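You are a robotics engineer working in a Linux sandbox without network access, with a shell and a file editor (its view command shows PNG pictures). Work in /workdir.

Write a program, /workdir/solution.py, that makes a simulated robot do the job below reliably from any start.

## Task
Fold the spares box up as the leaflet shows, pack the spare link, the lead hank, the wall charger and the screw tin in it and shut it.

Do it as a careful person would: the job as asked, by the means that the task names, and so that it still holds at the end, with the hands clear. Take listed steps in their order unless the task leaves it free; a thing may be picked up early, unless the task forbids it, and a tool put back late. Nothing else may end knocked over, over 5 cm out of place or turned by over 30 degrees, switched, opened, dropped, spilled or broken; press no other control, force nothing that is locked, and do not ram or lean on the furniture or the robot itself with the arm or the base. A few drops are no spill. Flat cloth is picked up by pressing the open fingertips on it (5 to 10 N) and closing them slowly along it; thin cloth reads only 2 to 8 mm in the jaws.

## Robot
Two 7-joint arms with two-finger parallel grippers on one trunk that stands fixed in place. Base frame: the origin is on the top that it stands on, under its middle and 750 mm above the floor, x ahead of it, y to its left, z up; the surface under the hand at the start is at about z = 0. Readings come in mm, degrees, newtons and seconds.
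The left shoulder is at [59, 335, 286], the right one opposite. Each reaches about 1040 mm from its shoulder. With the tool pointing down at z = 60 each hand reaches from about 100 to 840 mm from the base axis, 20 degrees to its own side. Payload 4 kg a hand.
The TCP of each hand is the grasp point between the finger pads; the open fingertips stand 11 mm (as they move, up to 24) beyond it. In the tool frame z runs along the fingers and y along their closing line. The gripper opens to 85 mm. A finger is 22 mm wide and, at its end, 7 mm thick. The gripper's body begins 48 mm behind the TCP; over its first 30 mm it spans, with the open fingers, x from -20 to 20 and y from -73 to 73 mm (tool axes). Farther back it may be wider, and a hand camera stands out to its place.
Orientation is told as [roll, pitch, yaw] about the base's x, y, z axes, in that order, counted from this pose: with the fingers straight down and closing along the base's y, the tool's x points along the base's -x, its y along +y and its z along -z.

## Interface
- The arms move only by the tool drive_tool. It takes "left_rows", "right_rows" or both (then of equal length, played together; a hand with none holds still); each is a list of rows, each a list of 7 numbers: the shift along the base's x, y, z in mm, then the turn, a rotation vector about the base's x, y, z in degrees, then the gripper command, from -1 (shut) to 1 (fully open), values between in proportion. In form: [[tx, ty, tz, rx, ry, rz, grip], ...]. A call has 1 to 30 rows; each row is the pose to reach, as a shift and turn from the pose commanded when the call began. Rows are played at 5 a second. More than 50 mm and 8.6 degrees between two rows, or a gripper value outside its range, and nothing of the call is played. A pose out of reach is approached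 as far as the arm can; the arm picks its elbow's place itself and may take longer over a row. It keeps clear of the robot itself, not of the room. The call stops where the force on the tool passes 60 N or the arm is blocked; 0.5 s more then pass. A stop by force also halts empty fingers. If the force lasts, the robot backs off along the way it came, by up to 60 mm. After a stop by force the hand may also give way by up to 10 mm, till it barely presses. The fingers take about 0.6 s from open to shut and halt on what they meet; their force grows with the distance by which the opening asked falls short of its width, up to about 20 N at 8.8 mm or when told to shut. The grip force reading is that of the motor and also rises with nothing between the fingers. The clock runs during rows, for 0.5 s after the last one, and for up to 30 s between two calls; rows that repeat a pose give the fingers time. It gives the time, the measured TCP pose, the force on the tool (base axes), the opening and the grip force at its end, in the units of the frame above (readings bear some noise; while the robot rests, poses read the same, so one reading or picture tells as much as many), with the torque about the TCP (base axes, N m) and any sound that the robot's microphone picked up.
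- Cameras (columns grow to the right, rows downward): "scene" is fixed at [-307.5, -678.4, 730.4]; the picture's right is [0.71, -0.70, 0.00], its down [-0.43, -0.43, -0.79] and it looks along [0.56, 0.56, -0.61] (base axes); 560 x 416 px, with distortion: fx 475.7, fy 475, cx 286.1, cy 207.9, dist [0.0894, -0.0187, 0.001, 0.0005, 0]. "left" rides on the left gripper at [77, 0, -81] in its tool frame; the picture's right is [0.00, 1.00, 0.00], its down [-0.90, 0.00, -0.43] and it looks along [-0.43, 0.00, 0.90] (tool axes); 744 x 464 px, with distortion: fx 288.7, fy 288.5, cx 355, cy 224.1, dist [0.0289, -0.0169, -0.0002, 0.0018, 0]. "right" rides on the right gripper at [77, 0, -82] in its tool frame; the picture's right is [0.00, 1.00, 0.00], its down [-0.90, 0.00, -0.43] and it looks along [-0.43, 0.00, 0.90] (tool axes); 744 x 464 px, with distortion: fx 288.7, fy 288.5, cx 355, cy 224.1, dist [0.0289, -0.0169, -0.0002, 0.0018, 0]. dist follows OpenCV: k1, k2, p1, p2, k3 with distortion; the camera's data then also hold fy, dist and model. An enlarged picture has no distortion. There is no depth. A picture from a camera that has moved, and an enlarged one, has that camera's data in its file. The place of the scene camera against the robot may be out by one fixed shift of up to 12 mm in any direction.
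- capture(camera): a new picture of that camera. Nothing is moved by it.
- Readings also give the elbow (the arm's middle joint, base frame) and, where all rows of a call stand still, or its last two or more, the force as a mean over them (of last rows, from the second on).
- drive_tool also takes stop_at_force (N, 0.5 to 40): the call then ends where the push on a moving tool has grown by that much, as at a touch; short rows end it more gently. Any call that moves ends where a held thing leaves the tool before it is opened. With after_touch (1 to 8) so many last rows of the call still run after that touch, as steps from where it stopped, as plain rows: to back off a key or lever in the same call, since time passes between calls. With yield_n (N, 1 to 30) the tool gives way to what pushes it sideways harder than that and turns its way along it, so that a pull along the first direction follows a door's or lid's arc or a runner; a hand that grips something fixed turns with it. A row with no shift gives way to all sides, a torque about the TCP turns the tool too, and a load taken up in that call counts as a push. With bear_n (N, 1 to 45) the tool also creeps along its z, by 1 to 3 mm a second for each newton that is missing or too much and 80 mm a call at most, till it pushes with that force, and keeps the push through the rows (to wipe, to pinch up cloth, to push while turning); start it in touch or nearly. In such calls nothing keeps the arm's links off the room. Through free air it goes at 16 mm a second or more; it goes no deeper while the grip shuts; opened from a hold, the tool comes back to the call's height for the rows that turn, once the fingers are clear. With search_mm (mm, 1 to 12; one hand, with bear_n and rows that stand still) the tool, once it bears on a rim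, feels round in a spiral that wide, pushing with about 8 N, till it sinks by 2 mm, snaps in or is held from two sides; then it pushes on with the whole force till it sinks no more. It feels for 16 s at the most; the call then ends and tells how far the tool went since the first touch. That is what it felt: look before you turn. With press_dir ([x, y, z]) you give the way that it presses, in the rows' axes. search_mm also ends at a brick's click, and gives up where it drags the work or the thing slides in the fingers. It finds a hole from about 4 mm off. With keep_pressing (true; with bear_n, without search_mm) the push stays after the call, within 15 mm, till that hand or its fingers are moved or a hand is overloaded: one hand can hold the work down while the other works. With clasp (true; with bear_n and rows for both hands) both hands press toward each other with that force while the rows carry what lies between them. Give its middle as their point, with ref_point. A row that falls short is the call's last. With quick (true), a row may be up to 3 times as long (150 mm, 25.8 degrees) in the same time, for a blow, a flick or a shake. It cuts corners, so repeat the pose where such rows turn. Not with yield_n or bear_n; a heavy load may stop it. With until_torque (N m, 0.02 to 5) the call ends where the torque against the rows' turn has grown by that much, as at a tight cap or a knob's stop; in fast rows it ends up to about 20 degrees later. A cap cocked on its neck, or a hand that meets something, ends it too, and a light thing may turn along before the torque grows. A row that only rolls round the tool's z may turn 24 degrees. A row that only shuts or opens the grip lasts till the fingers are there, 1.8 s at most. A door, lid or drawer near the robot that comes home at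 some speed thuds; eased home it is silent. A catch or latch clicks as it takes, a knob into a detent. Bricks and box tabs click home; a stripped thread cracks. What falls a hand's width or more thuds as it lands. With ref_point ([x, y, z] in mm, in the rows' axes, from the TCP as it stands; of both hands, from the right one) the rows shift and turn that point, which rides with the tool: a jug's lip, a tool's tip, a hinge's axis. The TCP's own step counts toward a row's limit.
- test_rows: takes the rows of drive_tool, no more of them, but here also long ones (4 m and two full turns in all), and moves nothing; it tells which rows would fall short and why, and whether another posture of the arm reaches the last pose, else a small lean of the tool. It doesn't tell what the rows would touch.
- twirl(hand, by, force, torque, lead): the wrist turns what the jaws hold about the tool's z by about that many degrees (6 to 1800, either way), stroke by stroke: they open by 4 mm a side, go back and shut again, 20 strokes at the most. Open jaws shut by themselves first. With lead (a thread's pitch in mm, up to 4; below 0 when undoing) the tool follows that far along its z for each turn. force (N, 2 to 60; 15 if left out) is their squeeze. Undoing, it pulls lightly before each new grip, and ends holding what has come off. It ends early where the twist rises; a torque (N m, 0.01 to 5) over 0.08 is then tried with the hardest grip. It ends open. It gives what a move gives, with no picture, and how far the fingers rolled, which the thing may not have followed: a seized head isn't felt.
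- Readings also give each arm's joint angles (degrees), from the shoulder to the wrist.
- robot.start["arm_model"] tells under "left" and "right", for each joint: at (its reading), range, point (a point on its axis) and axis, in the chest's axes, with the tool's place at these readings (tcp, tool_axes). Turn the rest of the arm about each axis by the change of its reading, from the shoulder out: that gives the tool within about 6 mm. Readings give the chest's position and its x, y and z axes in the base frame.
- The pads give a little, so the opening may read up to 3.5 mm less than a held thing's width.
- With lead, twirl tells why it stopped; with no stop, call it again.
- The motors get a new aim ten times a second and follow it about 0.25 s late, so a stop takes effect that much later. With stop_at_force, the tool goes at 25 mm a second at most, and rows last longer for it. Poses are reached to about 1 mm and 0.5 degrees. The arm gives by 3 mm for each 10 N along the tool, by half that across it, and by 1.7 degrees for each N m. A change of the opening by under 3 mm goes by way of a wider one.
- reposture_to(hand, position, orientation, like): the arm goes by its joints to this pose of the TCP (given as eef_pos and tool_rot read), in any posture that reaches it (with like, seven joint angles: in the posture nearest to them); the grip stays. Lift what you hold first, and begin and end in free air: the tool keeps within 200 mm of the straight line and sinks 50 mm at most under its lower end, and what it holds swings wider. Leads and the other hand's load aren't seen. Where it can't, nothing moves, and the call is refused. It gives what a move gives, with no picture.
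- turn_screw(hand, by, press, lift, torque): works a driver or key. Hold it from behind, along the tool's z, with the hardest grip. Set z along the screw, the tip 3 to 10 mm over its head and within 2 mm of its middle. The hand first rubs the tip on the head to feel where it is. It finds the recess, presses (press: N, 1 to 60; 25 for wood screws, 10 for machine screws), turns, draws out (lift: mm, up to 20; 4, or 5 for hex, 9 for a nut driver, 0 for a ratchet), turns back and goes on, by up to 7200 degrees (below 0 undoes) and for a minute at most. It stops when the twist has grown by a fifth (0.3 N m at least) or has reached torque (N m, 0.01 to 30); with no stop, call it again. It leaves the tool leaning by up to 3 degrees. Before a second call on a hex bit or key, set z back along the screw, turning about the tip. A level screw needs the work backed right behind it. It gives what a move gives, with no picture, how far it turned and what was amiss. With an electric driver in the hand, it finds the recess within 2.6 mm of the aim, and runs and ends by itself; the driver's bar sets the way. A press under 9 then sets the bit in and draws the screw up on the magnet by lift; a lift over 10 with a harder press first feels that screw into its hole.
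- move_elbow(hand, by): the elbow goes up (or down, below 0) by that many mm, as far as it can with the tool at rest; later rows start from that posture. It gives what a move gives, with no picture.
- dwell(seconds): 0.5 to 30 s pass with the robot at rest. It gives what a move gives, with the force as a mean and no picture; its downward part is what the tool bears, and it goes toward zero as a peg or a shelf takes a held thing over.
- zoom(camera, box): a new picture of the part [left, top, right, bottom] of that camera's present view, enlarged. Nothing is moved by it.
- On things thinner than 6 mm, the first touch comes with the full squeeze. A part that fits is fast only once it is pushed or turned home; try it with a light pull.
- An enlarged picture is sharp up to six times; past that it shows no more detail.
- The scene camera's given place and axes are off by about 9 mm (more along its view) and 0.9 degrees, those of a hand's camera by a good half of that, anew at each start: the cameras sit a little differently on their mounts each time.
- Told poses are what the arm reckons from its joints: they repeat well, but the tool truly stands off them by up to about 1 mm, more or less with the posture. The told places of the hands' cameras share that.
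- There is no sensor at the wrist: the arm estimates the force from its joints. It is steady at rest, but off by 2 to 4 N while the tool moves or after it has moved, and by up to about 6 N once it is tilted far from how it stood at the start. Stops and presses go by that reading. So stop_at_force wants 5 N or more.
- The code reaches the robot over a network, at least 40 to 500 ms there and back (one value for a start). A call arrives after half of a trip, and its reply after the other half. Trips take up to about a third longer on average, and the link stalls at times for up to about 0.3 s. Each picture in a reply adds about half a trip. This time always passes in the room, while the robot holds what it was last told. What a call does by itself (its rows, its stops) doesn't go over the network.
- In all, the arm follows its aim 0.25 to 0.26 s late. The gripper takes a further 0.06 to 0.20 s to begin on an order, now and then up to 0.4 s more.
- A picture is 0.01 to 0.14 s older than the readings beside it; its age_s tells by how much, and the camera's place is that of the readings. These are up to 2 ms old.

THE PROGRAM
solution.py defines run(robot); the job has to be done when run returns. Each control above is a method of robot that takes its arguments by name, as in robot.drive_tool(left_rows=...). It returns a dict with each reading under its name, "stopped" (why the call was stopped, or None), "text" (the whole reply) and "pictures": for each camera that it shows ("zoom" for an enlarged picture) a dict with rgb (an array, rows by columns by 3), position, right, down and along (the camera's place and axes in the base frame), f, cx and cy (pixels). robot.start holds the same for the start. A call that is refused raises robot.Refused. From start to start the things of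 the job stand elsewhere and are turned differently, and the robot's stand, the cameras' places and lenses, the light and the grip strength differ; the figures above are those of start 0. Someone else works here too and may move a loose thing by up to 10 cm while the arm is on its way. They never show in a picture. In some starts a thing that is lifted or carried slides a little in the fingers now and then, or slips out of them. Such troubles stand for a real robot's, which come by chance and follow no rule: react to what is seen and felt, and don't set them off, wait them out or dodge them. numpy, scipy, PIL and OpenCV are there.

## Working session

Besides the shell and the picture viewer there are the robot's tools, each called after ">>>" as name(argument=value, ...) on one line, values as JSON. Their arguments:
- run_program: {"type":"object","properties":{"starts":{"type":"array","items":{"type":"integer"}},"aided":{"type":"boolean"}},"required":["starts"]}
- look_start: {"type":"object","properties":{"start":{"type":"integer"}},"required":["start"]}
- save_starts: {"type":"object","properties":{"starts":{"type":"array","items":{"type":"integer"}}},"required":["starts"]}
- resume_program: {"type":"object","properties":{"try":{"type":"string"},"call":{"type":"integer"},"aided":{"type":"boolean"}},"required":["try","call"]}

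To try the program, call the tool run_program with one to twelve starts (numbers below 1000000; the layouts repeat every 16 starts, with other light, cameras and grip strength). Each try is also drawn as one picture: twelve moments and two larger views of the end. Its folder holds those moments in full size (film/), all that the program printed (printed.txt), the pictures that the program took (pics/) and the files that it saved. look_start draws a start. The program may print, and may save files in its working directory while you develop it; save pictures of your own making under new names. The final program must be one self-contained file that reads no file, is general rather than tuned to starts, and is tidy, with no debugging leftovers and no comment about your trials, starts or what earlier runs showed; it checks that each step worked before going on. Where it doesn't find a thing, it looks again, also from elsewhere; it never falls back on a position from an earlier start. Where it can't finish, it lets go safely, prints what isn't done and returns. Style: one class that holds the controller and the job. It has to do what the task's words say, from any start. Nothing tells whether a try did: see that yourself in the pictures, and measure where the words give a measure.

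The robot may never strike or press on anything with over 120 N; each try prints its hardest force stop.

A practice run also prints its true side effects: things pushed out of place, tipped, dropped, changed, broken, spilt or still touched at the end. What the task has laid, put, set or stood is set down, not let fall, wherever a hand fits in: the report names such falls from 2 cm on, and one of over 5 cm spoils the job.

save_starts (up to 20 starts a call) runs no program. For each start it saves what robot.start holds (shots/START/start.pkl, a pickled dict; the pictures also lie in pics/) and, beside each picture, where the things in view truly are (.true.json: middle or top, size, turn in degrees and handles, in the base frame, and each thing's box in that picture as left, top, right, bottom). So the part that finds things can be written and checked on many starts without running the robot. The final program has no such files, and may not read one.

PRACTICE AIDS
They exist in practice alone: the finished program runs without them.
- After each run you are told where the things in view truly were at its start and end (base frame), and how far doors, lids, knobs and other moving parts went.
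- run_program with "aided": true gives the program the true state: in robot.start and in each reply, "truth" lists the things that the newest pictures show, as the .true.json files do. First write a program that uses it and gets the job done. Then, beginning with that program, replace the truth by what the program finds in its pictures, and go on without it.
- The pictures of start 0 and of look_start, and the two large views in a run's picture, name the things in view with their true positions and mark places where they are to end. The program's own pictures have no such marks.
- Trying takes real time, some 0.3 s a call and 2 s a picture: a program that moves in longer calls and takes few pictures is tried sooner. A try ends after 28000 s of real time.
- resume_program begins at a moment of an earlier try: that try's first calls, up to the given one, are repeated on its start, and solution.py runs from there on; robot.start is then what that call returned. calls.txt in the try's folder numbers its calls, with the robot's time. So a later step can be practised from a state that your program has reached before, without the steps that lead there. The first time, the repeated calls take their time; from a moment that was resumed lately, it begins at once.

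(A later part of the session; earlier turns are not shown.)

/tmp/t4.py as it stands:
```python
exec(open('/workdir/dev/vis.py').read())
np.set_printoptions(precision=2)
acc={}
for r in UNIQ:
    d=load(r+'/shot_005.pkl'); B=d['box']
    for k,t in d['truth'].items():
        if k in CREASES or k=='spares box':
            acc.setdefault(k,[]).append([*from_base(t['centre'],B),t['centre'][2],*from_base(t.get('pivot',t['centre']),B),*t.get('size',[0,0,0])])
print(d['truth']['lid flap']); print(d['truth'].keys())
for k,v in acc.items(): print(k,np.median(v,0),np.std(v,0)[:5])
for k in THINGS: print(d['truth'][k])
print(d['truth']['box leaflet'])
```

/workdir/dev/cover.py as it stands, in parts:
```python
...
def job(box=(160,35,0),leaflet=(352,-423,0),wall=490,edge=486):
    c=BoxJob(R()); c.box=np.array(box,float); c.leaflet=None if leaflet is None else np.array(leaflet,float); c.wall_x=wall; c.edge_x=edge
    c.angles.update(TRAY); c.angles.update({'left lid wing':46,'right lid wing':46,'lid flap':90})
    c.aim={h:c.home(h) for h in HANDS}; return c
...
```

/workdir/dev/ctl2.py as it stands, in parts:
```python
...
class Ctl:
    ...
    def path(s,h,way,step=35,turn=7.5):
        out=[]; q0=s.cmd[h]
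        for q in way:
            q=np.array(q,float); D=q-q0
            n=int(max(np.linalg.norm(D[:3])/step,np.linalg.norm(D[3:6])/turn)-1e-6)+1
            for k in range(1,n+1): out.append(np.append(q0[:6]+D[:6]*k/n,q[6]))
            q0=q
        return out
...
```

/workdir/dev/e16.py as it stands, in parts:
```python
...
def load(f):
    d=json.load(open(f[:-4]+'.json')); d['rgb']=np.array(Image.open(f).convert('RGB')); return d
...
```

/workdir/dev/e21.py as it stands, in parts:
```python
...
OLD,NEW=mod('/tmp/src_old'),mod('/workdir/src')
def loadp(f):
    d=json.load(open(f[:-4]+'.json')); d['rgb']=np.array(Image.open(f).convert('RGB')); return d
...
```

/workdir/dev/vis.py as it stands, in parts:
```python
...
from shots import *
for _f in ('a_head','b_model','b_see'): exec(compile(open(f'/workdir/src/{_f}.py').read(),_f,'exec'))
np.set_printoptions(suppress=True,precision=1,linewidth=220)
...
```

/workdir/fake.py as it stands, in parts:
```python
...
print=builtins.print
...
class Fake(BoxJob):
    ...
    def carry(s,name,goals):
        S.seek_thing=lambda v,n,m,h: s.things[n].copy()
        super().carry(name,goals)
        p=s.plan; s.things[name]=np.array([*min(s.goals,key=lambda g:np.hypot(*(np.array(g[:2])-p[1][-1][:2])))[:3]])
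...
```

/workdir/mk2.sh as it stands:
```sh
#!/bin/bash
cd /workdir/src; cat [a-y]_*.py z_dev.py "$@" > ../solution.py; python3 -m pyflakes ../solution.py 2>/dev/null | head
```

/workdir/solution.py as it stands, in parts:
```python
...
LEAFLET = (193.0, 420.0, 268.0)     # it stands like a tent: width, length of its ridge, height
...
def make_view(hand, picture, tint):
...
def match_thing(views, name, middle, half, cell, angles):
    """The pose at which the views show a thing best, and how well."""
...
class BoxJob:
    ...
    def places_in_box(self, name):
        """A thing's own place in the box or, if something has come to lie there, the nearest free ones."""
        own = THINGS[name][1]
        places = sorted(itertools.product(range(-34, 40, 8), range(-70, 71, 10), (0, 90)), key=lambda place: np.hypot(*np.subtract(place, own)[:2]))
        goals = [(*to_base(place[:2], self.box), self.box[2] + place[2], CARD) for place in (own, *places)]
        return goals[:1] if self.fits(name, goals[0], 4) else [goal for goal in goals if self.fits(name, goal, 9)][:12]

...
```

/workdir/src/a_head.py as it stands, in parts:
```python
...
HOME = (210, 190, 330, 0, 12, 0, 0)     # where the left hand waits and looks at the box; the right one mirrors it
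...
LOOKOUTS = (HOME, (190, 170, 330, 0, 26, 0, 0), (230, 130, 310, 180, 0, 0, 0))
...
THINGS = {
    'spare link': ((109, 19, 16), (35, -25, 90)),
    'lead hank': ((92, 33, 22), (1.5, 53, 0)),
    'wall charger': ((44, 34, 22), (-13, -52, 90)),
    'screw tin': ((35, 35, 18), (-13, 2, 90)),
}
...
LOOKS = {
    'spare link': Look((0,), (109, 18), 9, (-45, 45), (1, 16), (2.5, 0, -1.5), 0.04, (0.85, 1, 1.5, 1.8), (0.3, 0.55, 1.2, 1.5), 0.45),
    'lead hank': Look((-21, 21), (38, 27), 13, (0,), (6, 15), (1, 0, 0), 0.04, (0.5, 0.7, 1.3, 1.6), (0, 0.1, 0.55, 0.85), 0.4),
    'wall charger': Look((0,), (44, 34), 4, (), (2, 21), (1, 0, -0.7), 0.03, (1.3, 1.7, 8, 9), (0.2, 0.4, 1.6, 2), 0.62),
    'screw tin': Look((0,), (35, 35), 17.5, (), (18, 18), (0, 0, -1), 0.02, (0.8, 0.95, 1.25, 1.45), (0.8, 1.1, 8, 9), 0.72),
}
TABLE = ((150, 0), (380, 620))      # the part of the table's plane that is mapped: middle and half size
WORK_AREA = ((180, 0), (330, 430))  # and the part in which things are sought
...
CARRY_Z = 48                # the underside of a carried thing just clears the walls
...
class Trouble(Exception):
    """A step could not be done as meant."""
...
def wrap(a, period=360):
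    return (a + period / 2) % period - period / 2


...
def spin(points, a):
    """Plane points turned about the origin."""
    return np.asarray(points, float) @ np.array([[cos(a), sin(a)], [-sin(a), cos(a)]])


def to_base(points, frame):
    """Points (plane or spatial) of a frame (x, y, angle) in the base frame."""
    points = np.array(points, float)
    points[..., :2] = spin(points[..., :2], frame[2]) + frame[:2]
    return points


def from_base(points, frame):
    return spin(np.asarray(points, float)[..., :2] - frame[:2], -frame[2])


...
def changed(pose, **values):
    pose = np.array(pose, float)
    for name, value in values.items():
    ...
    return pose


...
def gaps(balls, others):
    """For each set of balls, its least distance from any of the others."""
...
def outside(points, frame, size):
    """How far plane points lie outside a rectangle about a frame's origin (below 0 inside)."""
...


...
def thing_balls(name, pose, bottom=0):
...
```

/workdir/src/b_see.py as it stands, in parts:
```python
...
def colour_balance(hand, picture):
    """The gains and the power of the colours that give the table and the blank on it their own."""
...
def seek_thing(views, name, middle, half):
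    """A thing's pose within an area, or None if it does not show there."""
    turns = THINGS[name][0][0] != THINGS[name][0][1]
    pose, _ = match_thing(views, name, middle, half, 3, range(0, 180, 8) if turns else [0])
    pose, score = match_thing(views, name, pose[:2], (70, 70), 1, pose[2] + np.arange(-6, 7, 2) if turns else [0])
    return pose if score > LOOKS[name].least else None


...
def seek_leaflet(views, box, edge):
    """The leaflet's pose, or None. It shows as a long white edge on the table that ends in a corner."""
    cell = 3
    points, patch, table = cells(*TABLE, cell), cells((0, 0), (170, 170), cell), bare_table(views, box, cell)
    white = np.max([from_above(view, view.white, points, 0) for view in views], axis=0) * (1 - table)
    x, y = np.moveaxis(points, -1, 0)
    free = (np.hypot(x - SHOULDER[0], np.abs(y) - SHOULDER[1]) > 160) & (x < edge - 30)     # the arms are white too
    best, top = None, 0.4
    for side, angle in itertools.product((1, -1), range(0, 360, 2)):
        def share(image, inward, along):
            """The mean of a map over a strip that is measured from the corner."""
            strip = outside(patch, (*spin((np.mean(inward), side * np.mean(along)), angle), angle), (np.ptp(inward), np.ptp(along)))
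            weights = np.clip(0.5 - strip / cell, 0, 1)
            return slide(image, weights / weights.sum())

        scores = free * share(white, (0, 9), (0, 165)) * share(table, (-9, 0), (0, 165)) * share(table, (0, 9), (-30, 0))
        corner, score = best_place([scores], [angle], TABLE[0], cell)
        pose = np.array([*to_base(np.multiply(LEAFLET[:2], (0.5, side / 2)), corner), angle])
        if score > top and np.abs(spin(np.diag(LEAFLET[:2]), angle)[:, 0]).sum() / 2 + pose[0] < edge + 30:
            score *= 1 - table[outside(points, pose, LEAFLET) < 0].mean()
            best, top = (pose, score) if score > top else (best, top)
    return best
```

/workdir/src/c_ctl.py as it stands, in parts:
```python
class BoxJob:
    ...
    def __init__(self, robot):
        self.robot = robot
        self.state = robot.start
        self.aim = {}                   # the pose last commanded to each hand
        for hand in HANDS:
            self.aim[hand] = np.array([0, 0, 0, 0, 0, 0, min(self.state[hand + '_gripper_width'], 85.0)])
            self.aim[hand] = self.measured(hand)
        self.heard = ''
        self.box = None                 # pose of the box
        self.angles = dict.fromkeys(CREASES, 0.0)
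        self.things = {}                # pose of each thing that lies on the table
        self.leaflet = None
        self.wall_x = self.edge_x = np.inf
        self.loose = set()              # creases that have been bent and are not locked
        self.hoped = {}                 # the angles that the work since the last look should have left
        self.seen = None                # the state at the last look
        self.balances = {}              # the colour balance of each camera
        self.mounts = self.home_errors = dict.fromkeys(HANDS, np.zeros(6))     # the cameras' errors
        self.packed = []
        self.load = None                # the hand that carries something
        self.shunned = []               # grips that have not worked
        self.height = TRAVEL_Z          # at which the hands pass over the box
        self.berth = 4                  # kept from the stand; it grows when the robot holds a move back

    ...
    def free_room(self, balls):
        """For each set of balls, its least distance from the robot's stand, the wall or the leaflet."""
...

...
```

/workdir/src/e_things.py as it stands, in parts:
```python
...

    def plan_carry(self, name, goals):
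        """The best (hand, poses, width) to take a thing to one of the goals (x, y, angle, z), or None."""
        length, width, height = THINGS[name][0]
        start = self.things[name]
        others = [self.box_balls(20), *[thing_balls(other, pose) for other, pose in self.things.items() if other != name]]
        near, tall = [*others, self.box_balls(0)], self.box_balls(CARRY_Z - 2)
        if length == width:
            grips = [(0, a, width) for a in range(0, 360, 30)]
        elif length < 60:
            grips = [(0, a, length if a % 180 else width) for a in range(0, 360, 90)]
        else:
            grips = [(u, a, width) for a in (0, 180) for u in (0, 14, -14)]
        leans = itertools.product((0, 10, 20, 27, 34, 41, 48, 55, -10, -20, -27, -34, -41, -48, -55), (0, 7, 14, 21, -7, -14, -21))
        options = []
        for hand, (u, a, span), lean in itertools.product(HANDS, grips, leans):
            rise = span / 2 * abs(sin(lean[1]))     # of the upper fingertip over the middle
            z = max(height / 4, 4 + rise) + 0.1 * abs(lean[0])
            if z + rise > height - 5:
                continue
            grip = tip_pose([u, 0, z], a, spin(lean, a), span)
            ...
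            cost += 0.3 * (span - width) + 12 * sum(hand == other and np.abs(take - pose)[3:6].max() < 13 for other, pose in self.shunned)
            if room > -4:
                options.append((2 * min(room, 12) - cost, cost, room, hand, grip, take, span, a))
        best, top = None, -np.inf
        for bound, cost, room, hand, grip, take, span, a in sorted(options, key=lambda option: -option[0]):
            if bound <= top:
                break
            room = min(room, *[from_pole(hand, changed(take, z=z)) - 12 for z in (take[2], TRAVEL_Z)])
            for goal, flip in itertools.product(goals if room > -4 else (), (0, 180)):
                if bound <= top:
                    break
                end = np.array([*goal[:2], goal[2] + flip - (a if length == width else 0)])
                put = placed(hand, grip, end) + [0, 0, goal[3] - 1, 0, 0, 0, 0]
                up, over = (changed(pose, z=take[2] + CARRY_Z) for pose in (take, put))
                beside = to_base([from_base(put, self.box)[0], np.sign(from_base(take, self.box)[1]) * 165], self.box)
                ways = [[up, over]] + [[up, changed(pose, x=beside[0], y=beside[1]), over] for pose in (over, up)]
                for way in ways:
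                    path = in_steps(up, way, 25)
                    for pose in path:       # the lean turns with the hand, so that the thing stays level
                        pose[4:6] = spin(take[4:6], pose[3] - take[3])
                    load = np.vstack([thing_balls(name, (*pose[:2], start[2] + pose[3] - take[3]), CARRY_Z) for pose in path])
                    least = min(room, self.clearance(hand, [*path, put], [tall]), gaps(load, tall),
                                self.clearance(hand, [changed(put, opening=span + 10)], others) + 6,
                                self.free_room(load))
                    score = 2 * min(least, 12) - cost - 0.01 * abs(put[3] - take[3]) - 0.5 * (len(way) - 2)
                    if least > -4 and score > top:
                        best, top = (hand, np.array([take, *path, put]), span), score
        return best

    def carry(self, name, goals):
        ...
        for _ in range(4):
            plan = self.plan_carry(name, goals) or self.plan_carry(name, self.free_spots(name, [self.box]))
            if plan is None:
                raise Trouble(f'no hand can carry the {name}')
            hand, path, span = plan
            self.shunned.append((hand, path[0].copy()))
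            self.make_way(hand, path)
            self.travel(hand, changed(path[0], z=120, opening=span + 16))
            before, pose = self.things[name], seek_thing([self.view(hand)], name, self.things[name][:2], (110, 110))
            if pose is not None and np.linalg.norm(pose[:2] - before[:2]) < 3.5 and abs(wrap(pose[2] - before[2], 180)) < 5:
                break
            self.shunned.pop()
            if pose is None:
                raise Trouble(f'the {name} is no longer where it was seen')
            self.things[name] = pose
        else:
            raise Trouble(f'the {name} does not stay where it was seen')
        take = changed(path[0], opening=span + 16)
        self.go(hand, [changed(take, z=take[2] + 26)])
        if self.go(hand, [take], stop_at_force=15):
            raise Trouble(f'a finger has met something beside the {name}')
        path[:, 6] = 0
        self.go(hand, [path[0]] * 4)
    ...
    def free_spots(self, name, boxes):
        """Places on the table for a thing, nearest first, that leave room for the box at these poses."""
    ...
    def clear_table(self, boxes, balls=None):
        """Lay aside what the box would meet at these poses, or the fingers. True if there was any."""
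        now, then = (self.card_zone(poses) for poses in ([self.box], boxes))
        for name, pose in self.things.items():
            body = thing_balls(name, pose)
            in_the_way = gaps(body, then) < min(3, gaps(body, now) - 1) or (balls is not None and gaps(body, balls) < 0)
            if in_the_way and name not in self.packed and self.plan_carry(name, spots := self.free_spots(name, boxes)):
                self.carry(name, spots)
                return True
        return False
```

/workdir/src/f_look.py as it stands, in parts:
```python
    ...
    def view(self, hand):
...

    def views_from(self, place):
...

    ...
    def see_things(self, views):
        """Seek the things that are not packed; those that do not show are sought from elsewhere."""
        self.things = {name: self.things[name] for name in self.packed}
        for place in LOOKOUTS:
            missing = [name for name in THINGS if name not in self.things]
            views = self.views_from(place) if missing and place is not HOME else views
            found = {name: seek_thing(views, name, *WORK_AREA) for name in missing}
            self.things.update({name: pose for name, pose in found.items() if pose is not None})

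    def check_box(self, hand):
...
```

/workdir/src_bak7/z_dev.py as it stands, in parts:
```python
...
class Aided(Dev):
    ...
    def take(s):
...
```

```bash
cd /workdir; python3 - <<'E'
def sub(f,a,b):
    f='/workdir/src/'+f; s=open(f).read(); assert s.count(a)==1,(f,a,s.count(a)); open(f,'w').write(s.replace(a,b))
sub('b_see.py',"score *= 1 - table[outside(points, pose, LEAFLET) < 0].mean()","score *= (1 - table)[outside(points, pose, LEAFLET) < 0].sum() * cell ** 2 / np.prod(LEAFLET[:2])")
sub('b_see.py','''    """A thing's pose within an area, or None if it does not show there."""''','''    """The likeliest pose of a thing within an area, and how clearly it shows there (from 1 on, beyond doubt)."""''')
sub('b_see.py','return pose if score > LOOKS[name].least else None','return pose, score / LOOKS[name].least')
sub('a_head.py','''TABLE = ((150, 0)''','''FAINT = 0.7                 # the share of that score which will do for a thing that is partly hidden
TABLE = ((150, 0)''')
sub('f_look.py','''        """Seek the things that are not packed; those that do not show are sought from elsewhere."""
        self.things = {name: self.things[name] for name in self.packed}
        for place in LOOKOUTS:
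            missing = [name for name in THINGS if name not in self.things]
            views = self.views_from(place) if missing and place is not HOME else views
            found = {name: seek_thing(views, name, *WORK_AREA) for name in missing}
            self.things.update({name: pose for name, pose in found.items() if pose is not None})
''','''        """Seek the things that are not packed; those that do not show clearly are sought from elsewhere."""
        self.things = {name: self.things[name] for name in self.packed}
        best = {name: FAINT for name in THINGS if name not in self.packed}
        for place in LOOKOUTS:
            missing = [name for name in best if best[name] < 1]
            views = self.views_from(place) if missing and place is not HOME else views
            for name in missing:
                pose, clear = seek_thing(views, name, *WORK_AREA)
                if clear > best[name]:
                    self.things[name], best[name] = pose, clear
        self.doubtful = [name for name in best if best[name] < 1]
''')
sub('c_ctl.py','''        self.leaflet = None
''','''        self.doubtful = []              # those that showed only faintly
        self.leaflet = None
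''')
sub('e_things.py','if in_the_way and name not in self.packed and self.plan_carry','if in_the_way and name not in self.packed + self.doubtful and self.plan_carry')
sub('e_things.py','''            before, pose = self.things[name], seek_thing([self.view(hand)], name, self.things[name][:2], (110, 110))
            if pose is not None and np.linalg.norm(pose[:2] - before[:2]) < 3.5 and abs(wrap(pose[2] - before[2], 180)) < 5:
                break
            self.shunned.pop()
            if pose is None:
                raise Trouble(f'the {name} is no longer where it was seen')
''','''            pose, clear = seek_thing([self.view(hand)], name, self.things[name][:2], (110, 110))
            shift = np.linalg.norm(pose[:2] - self.things[name][:2])
            if clear < (FAINT if shift < 25 else 1):
                raise Trouble(f'the {name} is no longer where it was seen')
            if shift < 3.5 and abs(wrap(pose[2] - self.things[name][2], 180)) < 5:
                break
            self.shunned.pop()
''')
sub('e_things.py','''        if length == width:
            grips''','''        out = self.way_out(name, np.vstack(near))
        if length == width:
            grips''')
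sub('e_things.py','for u in (0, 14, -14)]','for u in (0, 14, -14, 28, -28)]')
sub('e_things.py','''                up, over = (changed(pose, z=take[2] + CARRY_Z) for pose in (take, put))
''','''                drawn = take + [*out, 3, 0, 0, 0, 0]
                up, over = (changed(pose, z=take[2] + CARRY_Z) for pose in (drawn, put))
''')
sub('e_things.py','''                    load = np.vstack([thing_balls(name, (*pose[:2], start[2] + pose[3] - take[3]), CARRY_Z) for pose in path])
''','''                    load = np.vstack([thing_balls(name, (*to_base(in_hand, pose[[0, 1, 3]]), start[2] + pose[3] - take[3]), CARRY_Z)
                                      for pose in path])
''')
sub('e_things.py','''            for goal, flip in itertools.product(goals if''','''            in_hand = from_base(start, take[[0, 1, 3]])
            for goal, flip in itertools.product(goals if''')
sub('e_things.py','np.array([take, *path, put])','np.array([take, drawn, *path, put])')
sub('e_things.py','''    def plan_carry(self''','''    def way_out(self, name, others):
        """The least shift along the table that takes a thing clear of the robot, the wall and the leaflet."""
        shifts = np.array([(*spin((far, 0), a), 0, 0) for far in range(0, 90, 6) for a in range(0, 360, 20)])
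        bodies = thing_balls(name, self.things[name]) + shifts[:, None]
        apart = gaps(bodies, others)
        return shifts[np.argmax((self.free_room(bodies) > 4) & (apart >= min(apart[0], 0))), :2]

    def plan_carry(self''')
E
cd src; cat [a-y]_*.py > ../solution.py; cd ..
sed -i 's/S.seek_thing=lambda v,n,m,h: s.things\[n\].copy()/S.seek_thing=lambda v,n,m,h: (s.things[n].copy(),2)/' fake.py
cat > dev/e22.py <<'E'
import sys; sys.path.insert(0,'/workdir/dev')
from cover import *
np.set_printoptions(precision=0,suppress=True,linewidth=200)
c=job((156,26,4),(358,-408,0),497,483); c.things={'spare link':np.array([119,300,160.]),'lead hank':np.array([200,197,0.]),'wall charger':np.array([36,-210,104.]),'screw tin':np.array([106,-252,0.])}
t=time.time(); p=c.plan_carry('spare link',c.places_in_box('spare link')); print(time.time()-t,p and (p[0],p[1][[0,1,2,-2,-1]]))
t=time.time(); p=c.plan_carry('spare link',c.free_spots('spare link',[c.box])); print(time.time()-t,p and (p[0],p[1][[0,1,2,-2,-1]]))
E
python3 dev/e22.py
```

```text
2.406266450881958 ('left', array([[132., 295.,  28., 160.,  32., -12.,  19.],
       [186., 295.,  31., 160.,  32., -12.,  19.],
       [186., 295.,  76., 160.,  32., -12.,  19.],
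       [194., -10.,  76.,  94.,   2., -34.,  19.],
       [194., -10.,  30.,  94.,   2., -34.,  19.]]))
15.824432134628296 ('left', array([[132., 295.,  28., 160.,  32., -12.,  19.],
       [186., 295.,  31., 160.,  32., -12.,  19.],
       [186., 295.,  76., 160.,  32., -12.,  19.],
       [275., 286.,  76.,  90.,  -0., -34.,  19.],
       [275., 286.,  27.,  90.,  -0., -34.,  19.]]))
```

```bash
cd /workdir; python3 - <<'E'
def sub(f,a,b):
    f='/workdir/src/'+f; s=open(f).read(); assert s.count(a)==1,(f,a,s.count(a)); open(f,'w').write(s.replace(a,b))
sub('e_things.py','''        return shifts[np.argmax((self.free_room(bodies) > 4) & (apart >= min(apart[0], 0))), :2]
''','''        return shifts[np.argmax(np.where(apart >= min(apart[0], 0), np.minimum(self.free_room(bodies), 12), -np.inf)), :2]
''')
E
cd src; cat [a-y]_*.py > ../solution.py; cd ..; python3 dev/e22.py | head -5
cat > dev/e23.py <<'E'
import sys; sys.path.insert(0,'/workdir/dev')
from e21 import *
M=NEW
def one(r):
    fs=[f for f in sorted(glob.glob(r+'/pics/*.png')) if f.endswith(('left.png','right.png')) and '/000_' not in f]
    pos={f:np.array(json.load(open(f[:-4]+'.json'))['position']) for f in fs}
    pairs=[(a,b) for a,b in zip(fs,fs[1:]) if np.abs(pos[a]-[152,190,426]).max()<12 and np.abs(pos[b]-[152,-190,426]).max()<12]
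    bal={h:M.colour_balance(h,loadp(f)) for h,f in zip(M.HANDS,pairs[0])}
    mk=lambda p:[M.make_view(h,loadp(f),bal[h]) for h,f in zip(M.HANDS,p)]
    V=mk(pairs[-1]); none=[M.seek_thing(V,n,*M.WORK_AREA)[1] for n in M.THINGS]
    V=mk(pairs[-6]); inbox=[M.seek_thing(V,n,*M.WORK_AREA)[1] for n in M.THINGS]
    out=[]
    for k,n in enumerate(M.THINGS):   # the tray before this thing went in
        V=mk(pairs[-10]); turns=n!='screw tin'
        out.append(M.match_thing(V,n,(160,35),(75,100),2,range(0,180,8) if turns else [0])[1]/M.LOOKS[n].least)
    return r[-11:],none,inbox,out
if __name__=='__main__':
    import multiprocessing as mp
    np.set_printoptions(precision=2,suppress=True,linewidth=200)
    R=[r for r in sorted(glob.glob('/workdir/runs/08[12]_*')) if r[-2:] not in('71','72')]
    with mp.Pool(2) as p:
        for o in p.imap(one,R): print(o[0],*map(np.array,o[1:]))
E
python3 dev/e23.py
```

```text
1.2762229442596436 ('right', array([[ 143.,  291.,   28., -200.,   25.,   -9.,   19.],
       [ 173.,  239.,   31., -200.,   25.,   -9.,   19.],
       [ 173.,  239.,   76., -200.,   25.,   -9.,   19.],
       [ 191.,   28.,   76.,  -86.,   -2.,   27.,   19.],
       [ 191.,   28.,   30.,  -86.,   -2.,   27.,   19.]]))
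081_start64 [0.58 0.79 0.66 0.68] [1.79 1.54 1.33 1.57] [0.59 0.24 0.   0.58]
081_start66 [0.43 0.66 0.39 0.7 ] [1.6  1.43 1.4  1.31] [0.21 0.15 0.   0.61]
081_start67 [0.41 0.76 0.36 0.9 ] [1.81 1.98 1.6  1.41] [1.8  0.52 0.   0.68]
081_start68 [0.56 0.74 0.43 0.88] [1.85 1.54 1.39 1.45] [0.55 0.3  0.   0.58]
081_start73 [0.48 0.7  0.65 0.81] [1.87 1.54 1.46 1.3 ] [0.58 0.37 0.   0.62]
081_start74 [0.41 0.8  0.3  0.72] [1.66 1.82 1.62 1.59] [1.65 1.9  1.71 0.68]
081_start75 [0.59 0.75 0.68 0.68] [1.73 1.49 1.33 1.35] [0.42 0.43 0.   0.61]
081_start79 [0.57 0.85 0.45 0.74] [2.26 1.46 1.8  1.82] [2.01 0.48 0.   0.61]
082_start65 [0.47 0.87 0.13 0.93] [1.67 1.66 1.55 1.41] [0.49 0.43 0.   0.54]
082_start69 [0.49 0.85 0.51 0.73] [1.72 1.67 1.32 1.38] [1.55 0.36 0.   0.6 ]
082_start70 [0.59 0.78 0.77 0.75] [1.69 1.69 1.45 1.44] [0.5  0.3  0.   0.57]
082_start76 [0.56 0.81 0.35 0.73] [1.67 1.52 1.29 1.37] [0.34 0.2  0.   0.62]
082_start77 [0.59 0.74 0.65 0.76] [1.62 1.62 1.37 1.65] [0.63 0.3  0.   0.55]
082_start78 [0.45 0.81 0.29 0.75] [1.63 1.66 1.44 1.25] [1.65 1.5  0.02 0.9 ]
```

```bash
cd /workdir; python3 - <<'E'
f='/workdir/src/e_things.py'; s=open(f).read()
a=s[s.index('        shifts = np.array([(*spin((far'):s.index('    def plan_carry')]
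s=s.replace(a,'''        shifts = np.array([[(*spin((far, 0), a), 0, 0) for a in range(0, 360, 20)] for far in range(0, 90, 6)])
        bodies = thing_balls(name, self.things[name]) + shifts[:, :, None]
        apart = gaps(bodies, others)
        rooms = np.where(apart >= min(apart[0, 0], 0), self.free_room(bodies), -np.inf)
        far = np.minimum(rooms.max(1), 12).argmax()
        return shifts[far, rooms[far].argmax(), :2]

''')
open(f,'w').write(s)
E
cd src; cat [a-y]_*.py > ../solution.py; cd ..; python3 dev/e22.py | head -5; cat src/t4.py; (python3 fake.py 0 10 4 | cut -c1-250 | tail -8 & python3 fake.py 1 3 7 | cut -c1-250 | tail -8; wait); ./mk2.sh t4.py; python3 -c "import solution"
```

```text
1.4512169361114502 ('right', array([[ 143.,  291.,   28., -200.,   25.,   -9.,   19.],
       [ 188.,  253.,   31., -200.,   25.,   -9.,   19.],
       [ 188.,  253.,   76., -200.,   25.,   -9.,   19.],
       [ 191.,   28.,   76.,  -86.,   -2.,   27.,   19.],
       [ 191.,   28.,   30.,  -86.,   -2.,   27.,   19.]]))
def run(robot):
    c=Dev(robot); c.do()
    c.state=c.robot.dwell(seconds=20); c.note(c.robot.capture(camera='scene'))
    print('END calls',c.calls,c.state['time'],'cpu %.0f'%time.process_time(),{k:c.truth.get(k,{}).get('now') for k in ('lid','back wall','lid flap','left lid wing','right lid wing')})
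Traceback (most recent call last):
  File "/workdir/fake.py", line 7, in <module>
    from dev.arm import fk,track,LIM
  File "/workdir/dev/arm.py", line 4, in <module>
    print=builtins.print
          ^^^^^^^^
NameError: name 'builtins' is not defined. Did you forget to import 'builtins'?
Traceback (most recent call last):
  File "/workdir/fake.py", line 7, in <module>
    from dev.arm import fk,track,LIM
  File "/workdir/dev/arm.py", line 4, in <module>
    print=builtins.print
          ^^^^^^^^
NameError: name 'builtins' is not defined. Did you forget to import 'builtins'?
```

```bash
cd /workdir; (python3 fake.py 0 10 | cut -c1-250 | tail -4 & python3 fake.py 1 3 | cut -c1-250 | tail -4; wait); rm -f log.txt
```

```text
1 ok calls 374 rows 1272 cpu 47 [199.  35.   0.] ['move', 'move', 'move', 'move', 'link', 'hank', 'charger', 'tin', 'move'] settles 117
3 ok calls 357 rows 1325 cpu 44 [209.  35.   0.] ['charger', 'charger', 'move', 'move', 'link', 'hank', 'charger', 'tin', 'move'] settles 100
0 ok calls 347 rows 1242 cpu 42 [199.  35.   0.] ['move', 'move', 'move', 'link', 'hank', 'charger', 'tin', 'move'] settles 96
10 ok calls 366 rows 1356 cpu 69 [209.  35.   0.] ['drag', 'charger', 'charger', 'drag', 'tin', 'tin', 'drag', 'move', 'move', 'link', 'hank', 'charger', 'tin', 'move'] settles 102
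```

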